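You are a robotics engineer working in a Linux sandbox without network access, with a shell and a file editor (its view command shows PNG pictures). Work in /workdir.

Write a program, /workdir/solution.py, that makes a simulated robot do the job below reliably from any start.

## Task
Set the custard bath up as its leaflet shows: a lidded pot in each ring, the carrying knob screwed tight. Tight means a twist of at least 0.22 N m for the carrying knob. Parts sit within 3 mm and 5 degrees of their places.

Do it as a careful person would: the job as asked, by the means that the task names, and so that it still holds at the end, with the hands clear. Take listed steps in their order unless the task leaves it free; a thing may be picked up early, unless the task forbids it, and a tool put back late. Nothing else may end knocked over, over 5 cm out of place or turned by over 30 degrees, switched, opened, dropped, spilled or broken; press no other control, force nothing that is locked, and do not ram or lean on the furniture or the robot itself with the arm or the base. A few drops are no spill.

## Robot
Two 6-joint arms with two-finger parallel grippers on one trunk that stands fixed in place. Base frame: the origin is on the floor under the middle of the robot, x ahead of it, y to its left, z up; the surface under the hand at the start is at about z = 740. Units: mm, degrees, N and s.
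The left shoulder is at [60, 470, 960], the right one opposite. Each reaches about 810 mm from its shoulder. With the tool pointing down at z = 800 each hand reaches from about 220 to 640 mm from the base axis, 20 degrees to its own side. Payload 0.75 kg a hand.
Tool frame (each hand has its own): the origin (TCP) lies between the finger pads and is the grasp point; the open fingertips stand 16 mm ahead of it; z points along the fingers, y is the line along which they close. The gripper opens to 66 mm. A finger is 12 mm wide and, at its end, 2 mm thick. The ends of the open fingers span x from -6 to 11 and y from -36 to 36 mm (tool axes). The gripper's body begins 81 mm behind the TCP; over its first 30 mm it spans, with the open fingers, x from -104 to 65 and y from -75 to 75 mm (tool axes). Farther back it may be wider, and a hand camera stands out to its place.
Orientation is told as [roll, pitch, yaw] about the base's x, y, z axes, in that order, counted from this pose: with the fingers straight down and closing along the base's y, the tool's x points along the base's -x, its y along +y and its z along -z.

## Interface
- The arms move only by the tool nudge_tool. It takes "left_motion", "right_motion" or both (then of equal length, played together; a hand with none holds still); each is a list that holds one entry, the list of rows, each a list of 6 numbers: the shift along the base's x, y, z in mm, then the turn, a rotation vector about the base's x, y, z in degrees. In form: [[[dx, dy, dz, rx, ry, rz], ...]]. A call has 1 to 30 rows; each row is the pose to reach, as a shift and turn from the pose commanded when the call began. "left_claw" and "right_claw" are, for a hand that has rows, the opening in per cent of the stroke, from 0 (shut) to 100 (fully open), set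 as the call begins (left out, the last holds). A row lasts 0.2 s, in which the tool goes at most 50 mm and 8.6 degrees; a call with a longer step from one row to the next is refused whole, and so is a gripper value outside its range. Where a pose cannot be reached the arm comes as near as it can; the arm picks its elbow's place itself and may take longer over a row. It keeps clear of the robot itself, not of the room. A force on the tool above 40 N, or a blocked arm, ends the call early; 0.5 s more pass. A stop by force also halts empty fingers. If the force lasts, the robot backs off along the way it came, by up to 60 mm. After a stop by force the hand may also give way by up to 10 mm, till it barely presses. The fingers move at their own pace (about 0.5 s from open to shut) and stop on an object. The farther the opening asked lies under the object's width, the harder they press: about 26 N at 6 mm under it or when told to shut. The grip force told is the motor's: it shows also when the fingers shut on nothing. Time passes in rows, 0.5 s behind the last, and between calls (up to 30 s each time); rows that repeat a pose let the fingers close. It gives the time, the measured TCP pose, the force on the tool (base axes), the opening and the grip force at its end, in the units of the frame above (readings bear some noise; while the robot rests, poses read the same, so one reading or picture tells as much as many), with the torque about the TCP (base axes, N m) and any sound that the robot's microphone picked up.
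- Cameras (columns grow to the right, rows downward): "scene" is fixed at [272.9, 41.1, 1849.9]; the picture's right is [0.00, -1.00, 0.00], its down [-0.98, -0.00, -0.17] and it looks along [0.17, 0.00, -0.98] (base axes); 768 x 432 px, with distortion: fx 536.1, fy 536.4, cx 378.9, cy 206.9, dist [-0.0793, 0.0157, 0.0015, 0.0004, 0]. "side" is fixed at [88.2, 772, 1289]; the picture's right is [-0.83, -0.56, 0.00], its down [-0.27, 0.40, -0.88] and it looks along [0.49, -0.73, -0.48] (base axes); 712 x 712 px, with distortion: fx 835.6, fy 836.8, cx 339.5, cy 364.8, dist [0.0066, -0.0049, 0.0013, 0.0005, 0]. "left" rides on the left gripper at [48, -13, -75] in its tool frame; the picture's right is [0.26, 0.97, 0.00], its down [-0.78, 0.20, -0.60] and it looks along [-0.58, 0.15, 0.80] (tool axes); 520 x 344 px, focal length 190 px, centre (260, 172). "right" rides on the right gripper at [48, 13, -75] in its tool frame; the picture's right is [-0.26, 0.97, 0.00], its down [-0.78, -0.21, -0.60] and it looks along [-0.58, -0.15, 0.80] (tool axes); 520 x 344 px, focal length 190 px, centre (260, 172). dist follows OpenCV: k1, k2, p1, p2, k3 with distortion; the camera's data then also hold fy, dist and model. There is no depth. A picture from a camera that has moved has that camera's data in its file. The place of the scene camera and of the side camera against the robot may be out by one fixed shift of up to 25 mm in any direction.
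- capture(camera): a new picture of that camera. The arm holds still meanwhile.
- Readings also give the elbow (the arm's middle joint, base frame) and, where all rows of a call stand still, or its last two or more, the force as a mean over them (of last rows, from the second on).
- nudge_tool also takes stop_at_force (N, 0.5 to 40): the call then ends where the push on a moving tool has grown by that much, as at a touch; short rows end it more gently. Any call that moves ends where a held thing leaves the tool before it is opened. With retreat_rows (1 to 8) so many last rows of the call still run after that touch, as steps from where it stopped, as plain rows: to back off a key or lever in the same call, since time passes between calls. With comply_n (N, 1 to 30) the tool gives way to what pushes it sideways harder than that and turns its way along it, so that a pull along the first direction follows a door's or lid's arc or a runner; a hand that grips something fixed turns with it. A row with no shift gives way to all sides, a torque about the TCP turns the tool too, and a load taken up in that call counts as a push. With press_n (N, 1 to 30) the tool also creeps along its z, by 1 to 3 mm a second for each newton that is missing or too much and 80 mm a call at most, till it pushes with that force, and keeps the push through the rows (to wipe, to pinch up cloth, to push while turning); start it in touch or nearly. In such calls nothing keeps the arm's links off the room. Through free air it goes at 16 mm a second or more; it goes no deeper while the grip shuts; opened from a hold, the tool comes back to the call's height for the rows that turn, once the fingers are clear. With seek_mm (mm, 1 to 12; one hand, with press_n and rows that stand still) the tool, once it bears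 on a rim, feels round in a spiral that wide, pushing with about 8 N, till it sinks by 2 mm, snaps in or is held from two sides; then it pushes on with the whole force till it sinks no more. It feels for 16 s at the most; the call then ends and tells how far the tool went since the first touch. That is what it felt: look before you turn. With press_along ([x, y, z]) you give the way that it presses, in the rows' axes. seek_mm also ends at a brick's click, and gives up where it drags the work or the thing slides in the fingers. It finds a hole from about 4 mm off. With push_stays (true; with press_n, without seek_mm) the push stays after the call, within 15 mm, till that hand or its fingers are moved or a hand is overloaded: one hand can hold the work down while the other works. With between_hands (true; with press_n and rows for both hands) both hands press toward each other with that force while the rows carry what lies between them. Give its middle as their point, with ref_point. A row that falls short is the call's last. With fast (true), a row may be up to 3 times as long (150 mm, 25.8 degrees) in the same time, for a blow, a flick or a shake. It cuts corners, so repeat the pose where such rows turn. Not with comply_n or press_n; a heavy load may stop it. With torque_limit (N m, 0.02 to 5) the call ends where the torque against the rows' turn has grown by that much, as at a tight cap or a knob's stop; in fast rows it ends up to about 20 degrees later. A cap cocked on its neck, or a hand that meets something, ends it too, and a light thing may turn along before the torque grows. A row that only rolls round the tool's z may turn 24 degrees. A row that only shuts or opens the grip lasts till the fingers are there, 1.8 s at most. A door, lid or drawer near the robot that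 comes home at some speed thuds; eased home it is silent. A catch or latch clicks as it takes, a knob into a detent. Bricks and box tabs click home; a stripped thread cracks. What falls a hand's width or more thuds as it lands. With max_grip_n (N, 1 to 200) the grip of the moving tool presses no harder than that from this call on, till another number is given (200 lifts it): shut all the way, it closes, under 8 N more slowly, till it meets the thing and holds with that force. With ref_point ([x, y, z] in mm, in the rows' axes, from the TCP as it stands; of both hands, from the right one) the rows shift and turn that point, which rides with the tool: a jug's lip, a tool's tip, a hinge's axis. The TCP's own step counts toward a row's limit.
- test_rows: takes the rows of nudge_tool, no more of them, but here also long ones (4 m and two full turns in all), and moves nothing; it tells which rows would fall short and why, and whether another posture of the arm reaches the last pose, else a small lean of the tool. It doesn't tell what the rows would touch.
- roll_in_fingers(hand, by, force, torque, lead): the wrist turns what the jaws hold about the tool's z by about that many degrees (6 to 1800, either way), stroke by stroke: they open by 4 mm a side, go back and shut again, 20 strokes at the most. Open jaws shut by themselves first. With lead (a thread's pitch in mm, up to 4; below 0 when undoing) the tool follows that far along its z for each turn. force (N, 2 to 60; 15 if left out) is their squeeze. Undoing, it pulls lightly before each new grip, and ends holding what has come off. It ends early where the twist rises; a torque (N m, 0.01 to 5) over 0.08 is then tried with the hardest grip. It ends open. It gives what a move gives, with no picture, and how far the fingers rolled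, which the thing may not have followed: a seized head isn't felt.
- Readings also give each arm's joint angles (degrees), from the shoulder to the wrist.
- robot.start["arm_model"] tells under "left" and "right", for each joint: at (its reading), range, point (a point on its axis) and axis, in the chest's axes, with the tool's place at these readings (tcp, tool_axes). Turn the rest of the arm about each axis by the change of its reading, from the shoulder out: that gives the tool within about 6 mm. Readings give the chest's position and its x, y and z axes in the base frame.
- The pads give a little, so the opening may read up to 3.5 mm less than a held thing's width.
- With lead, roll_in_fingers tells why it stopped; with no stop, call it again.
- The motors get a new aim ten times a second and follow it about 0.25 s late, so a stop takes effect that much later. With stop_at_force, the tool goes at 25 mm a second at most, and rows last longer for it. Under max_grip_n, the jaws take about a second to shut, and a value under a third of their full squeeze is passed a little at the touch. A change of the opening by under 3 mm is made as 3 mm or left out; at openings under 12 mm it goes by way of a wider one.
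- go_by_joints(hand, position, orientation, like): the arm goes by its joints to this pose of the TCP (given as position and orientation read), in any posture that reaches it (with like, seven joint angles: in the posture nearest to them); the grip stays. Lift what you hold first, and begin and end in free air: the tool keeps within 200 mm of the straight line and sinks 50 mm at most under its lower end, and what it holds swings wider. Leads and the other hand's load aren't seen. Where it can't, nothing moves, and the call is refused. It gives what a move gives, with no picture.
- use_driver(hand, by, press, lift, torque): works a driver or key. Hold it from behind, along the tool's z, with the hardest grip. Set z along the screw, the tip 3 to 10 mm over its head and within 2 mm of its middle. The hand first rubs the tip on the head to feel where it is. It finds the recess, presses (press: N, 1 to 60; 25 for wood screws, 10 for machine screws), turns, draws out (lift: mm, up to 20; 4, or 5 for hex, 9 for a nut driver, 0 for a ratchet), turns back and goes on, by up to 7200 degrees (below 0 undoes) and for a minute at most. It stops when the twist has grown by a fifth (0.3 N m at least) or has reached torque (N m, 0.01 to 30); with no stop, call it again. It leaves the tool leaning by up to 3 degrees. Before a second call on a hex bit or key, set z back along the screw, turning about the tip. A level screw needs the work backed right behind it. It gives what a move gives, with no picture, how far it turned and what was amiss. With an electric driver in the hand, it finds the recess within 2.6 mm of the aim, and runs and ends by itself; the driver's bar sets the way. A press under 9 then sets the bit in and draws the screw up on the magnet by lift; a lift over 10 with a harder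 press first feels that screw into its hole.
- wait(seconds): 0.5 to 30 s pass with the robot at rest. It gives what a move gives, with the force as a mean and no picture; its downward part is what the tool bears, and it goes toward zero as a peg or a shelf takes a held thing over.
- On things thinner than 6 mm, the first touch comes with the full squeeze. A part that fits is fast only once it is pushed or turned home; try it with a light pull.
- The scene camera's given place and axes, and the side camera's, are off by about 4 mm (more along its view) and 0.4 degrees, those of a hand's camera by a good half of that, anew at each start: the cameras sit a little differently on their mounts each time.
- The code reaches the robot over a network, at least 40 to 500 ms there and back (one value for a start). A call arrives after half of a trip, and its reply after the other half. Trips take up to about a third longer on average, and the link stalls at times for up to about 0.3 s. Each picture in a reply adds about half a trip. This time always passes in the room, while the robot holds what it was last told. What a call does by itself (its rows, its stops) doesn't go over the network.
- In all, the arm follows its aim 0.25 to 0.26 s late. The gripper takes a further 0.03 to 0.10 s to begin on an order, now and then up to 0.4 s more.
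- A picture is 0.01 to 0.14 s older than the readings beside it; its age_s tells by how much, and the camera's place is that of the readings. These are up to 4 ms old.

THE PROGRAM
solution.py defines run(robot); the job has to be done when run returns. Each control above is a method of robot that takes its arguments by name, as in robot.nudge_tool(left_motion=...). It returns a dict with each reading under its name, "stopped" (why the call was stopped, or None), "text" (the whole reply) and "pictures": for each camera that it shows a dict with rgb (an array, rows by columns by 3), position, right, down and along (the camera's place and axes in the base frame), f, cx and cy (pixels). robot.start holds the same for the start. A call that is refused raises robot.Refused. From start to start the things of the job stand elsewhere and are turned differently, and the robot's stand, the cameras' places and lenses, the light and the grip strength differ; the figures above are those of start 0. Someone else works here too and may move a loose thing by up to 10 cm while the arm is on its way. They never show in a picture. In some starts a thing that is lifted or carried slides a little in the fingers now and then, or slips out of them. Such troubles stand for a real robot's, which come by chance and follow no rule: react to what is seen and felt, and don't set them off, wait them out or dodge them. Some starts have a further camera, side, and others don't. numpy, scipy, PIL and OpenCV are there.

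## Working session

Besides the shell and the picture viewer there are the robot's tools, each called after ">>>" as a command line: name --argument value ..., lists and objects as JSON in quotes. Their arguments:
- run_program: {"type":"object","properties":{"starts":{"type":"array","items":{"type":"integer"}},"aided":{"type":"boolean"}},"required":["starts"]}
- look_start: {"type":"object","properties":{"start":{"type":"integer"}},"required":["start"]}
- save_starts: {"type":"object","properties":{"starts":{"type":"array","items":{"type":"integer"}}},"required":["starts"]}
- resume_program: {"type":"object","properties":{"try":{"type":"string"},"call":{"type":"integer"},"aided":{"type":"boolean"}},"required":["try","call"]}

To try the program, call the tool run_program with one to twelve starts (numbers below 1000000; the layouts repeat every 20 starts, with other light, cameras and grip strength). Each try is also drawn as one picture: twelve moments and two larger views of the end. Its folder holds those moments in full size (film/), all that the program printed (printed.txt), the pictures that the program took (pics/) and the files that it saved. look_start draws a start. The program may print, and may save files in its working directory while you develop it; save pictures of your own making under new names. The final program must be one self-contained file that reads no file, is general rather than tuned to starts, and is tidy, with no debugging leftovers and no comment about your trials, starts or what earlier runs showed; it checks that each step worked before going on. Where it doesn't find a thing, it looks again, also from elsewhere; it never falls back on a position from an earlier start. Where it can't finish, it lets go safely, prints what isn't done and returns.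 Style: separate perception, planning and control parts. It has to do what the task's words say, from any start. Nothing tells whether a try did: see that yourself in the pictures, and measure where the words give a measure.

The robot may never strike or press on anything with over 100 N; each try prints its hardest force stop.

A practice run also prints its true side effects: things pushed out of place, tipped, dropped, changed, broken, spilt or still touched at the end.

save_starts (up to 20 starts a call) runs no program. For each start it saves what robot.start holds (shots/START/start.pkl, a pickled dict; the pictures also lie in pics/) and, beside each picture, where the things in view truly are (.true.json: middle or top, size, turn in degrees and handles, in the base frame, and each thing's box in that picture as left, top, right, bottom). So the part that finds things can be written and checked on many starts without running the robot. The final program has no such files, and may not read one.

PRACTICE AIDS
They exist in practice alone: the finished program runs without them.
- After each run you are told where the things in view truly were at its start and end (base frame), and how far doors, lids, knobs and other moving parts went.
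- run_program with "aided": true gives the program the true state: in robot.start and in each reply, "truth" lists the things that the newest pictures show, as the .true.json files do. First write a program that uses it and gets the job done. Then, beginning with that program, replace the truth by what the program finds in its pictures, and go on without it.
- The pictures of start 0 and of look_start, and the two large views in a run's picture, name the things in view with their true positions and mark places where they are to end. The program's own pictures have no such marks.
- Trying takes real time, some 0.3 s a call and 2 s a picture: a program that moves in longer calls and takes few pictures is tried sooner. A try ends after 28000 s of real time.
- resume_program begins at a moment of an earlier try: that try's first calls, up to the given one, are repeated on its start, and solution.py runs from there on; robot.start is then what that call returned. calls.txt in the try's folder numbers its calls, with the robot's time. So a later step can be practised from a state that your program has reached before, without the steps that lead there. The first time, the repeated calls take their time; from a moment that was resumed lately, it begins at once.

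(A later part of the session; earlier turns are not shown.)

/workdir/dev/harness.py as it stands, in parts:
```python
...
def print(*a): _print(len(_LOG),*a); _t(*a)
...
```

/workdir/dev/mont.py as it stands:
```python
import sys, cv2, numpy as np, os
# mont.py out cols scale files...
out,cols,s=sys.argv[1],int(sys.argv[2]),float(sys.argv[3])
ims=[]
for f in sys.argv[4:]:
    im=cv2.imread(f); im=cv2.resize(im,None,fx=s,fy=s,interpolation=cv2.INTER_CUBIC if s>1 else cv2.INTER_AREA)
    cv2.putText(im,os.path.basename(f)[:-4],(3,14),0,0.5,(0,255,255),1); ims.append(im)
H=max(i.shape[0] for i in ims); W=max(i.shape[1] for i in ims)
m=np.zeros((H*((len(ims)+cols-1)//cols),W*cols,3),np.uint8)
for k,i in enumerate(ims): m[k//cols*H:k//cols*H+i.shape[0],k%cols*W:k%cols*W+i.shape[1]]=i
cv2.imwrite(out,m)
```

```bash
cd /workdir; python - <<'E'
import numpy as np
D={86:((525,-18,-92),(524,-18,-2),[(484,24),(566,21),(564,-62),(483,-57)],[(485,24),(566,21),(563,-61),(482,-56)]),
87:((530,-25,-85),(530,-26,-86),[(485,11),(568,17),(575,-63),(491,-69)],[(485,10),(568,16),(574,-63),(490,-68)]),
88:((469,-6,-98),(469,-6,-8),[(432,39),(514,28),(503,-54),(422,-43)],[(433,39),(514,29),(502,-54),(421,-44)]),
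89:((546,-24,-91),(545,-24,-1),[(504,18),(587,16),(585,-66),(502,-64)],[(504,17),(586,16),(585,-66),(501,-63)]),
90:((563,-11,-88),(563,-11,-88),[(520,29),(602,31),(604,-52),(523,-52)],[(520,30),(601,31),(604,-53),(522,-53)]),
91:((498,-63,-87),(498,-63,3),[(454,-25),(536,-22),(540,-103),(459,-107)],[(540,-102),(536,-23),(454,-26),(457,-107)]),
92:((519,-25,-90),(518,-25,-90),[(477,15),(559,16),(560,-67),(477,-65)],[(477,15),(558,17),(560,-67),(476,-66)]),
93:((566,-27,-95),(566,-27,-5),[(527,17),(611,11),(603,-72),(521,-65)],[(527,16),(611,12),(602,-72),(520,-65)]),
94:((548,-19,-91),(548,-19,-1),[(507,22),(590,22),(590,-62),(506,-59)],[(507,21),(591,21),(590,-62),(505,-59)]),
95:((506,-16,-83),(506,-16,7),[(459,19),(542,28),(550,-54),(468,-61)],[(459,19),(541,28),(551,-54),(467,-61)]),
96:((537,-9,-86),(537,-9,4),[(581,-48),(574,34),(492,29),(498,-54)],[(492,28),(575,34),(580,-49),(497,-54)]),
97:((518,-17,-90),(518,-17,0),[(478,24),(559,24),(560,-59),(477,-59)],[(479,23),(558,25),(559,-59),(477,-58)])}
def rings(x,y,a): return [complex(x,y)+complex(41*i,41*j)*np.exp(1j*np.radians(a)) for i in (1,-1) for j in (1,-1)]
def worst(A,B): return max(min(abs(complex(*a)-b) for b in B) for a in A)
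for s,(pan,h,P,L) in D.items(): print(s,'pot-ring %.1f'%worst(P,rings(*h)),'vs pan %.1f'%worst(P,rings(*pan)),'lid-pot %.1f'%worst(L,[complex(*p) for p in P]))
E
F=$(ls runs/039_start91/pics/*scene.png | grep -v /000 | head -2); L=$(ls runs/039_start91/pics/*scene.png | tail -1); python dev/mont.py /tmp/m.png 2 0.9 $F $L $(ls runs/039_start88/pics/*scene.png | tail -1); cmp solution.py old/solution_v37.py && grep -n -i "open(\|pickle\|truth'\|fixture\|start [0-9]\|print(" solution.py; head -14 solution.py
```

```text
86 pot-ring 1.7 vs pan 1.7 lid-pot 1.4
87 pot-ring 1.6 vs pan 2.5 lid-pot 1.4
88 pot-ring 2.5 vs pan 2.5 lid-pot 1.4
89 pot-ring 1.3 vs pan 2.3 lid-pot 1.4
90 pot-ring 2.0 vs pan 2.0 lid-pot 1.4
91 pot-ring 2.2 vs pan 2.2 lid-pot 2.0
92 pot-ring 1.4 vs pan 1.4 lid-pot 1.4
93 pot-ring 1.8 vs pan 1.8 lid-pot 1.0
94 pot-ring 2.2 vs pan 2.2 lid-pot 1.4
95 pot-ring 2.9 vs pan 2.9 lid-pot 1.0
96 pot-ring 1.6 vs pan 1.6 lid-pot 1.4
97 pot-ring 1.4 vs pan 1.4 lid-pot 1.4
2084:                print(f'{trouble}; trying again')
2353:        print(f'Giving up: {trouble}. Not done: {"; ".join(name for name, _ in steps)}.')
"""Sets the custard bath up: trivet, sleeve, ring holder and knob on the pan's post, then four lidded pots.

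The parts of this file are geometry, perception, planning, control and the job's steps.
Lengths are in mm and angles in radians, in the robot's base frame unless another frame is named.
"""
import itertools
from contextlib import suppress
from dataclasses import dataclass, replace
from functools import partial

import cv2
import numpy as np
from scipy.spatial.transform import Rotation
```

View /tmp/m.png

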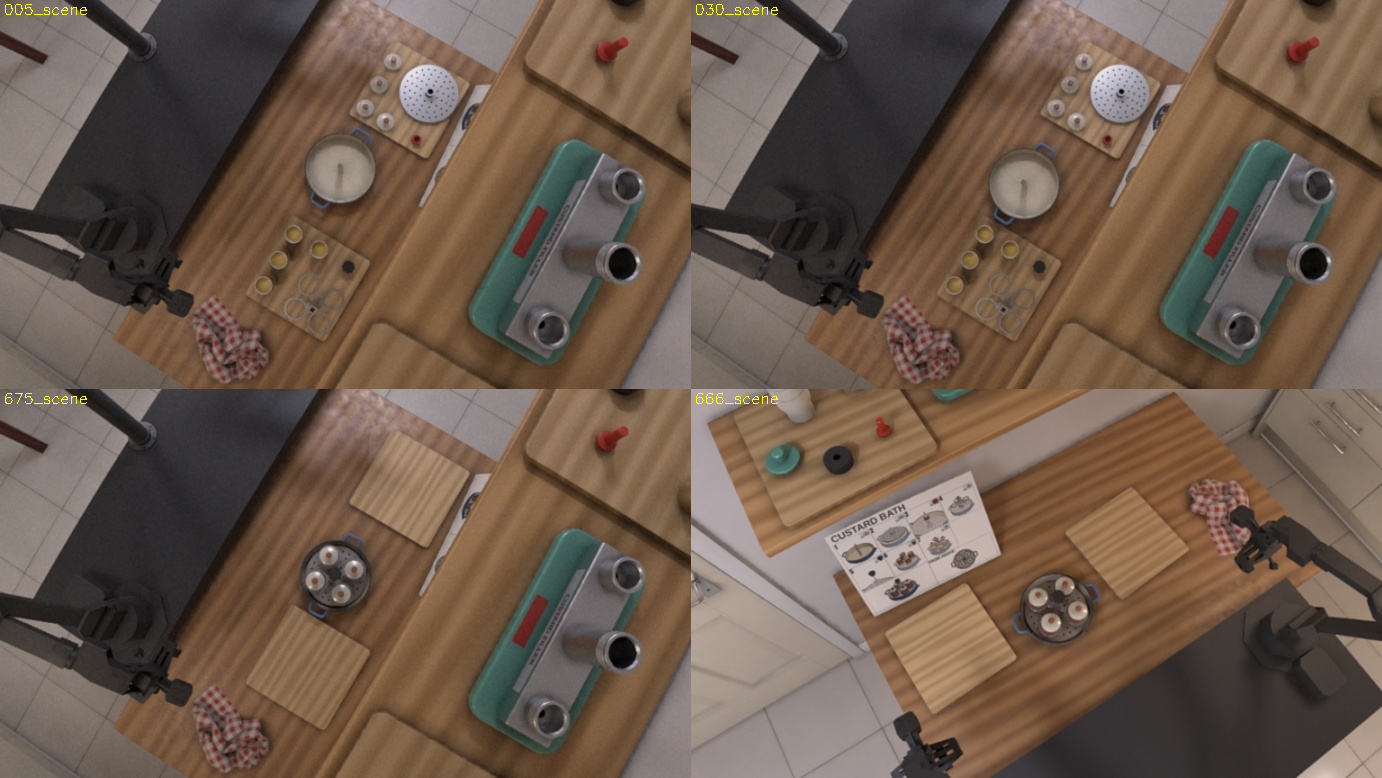

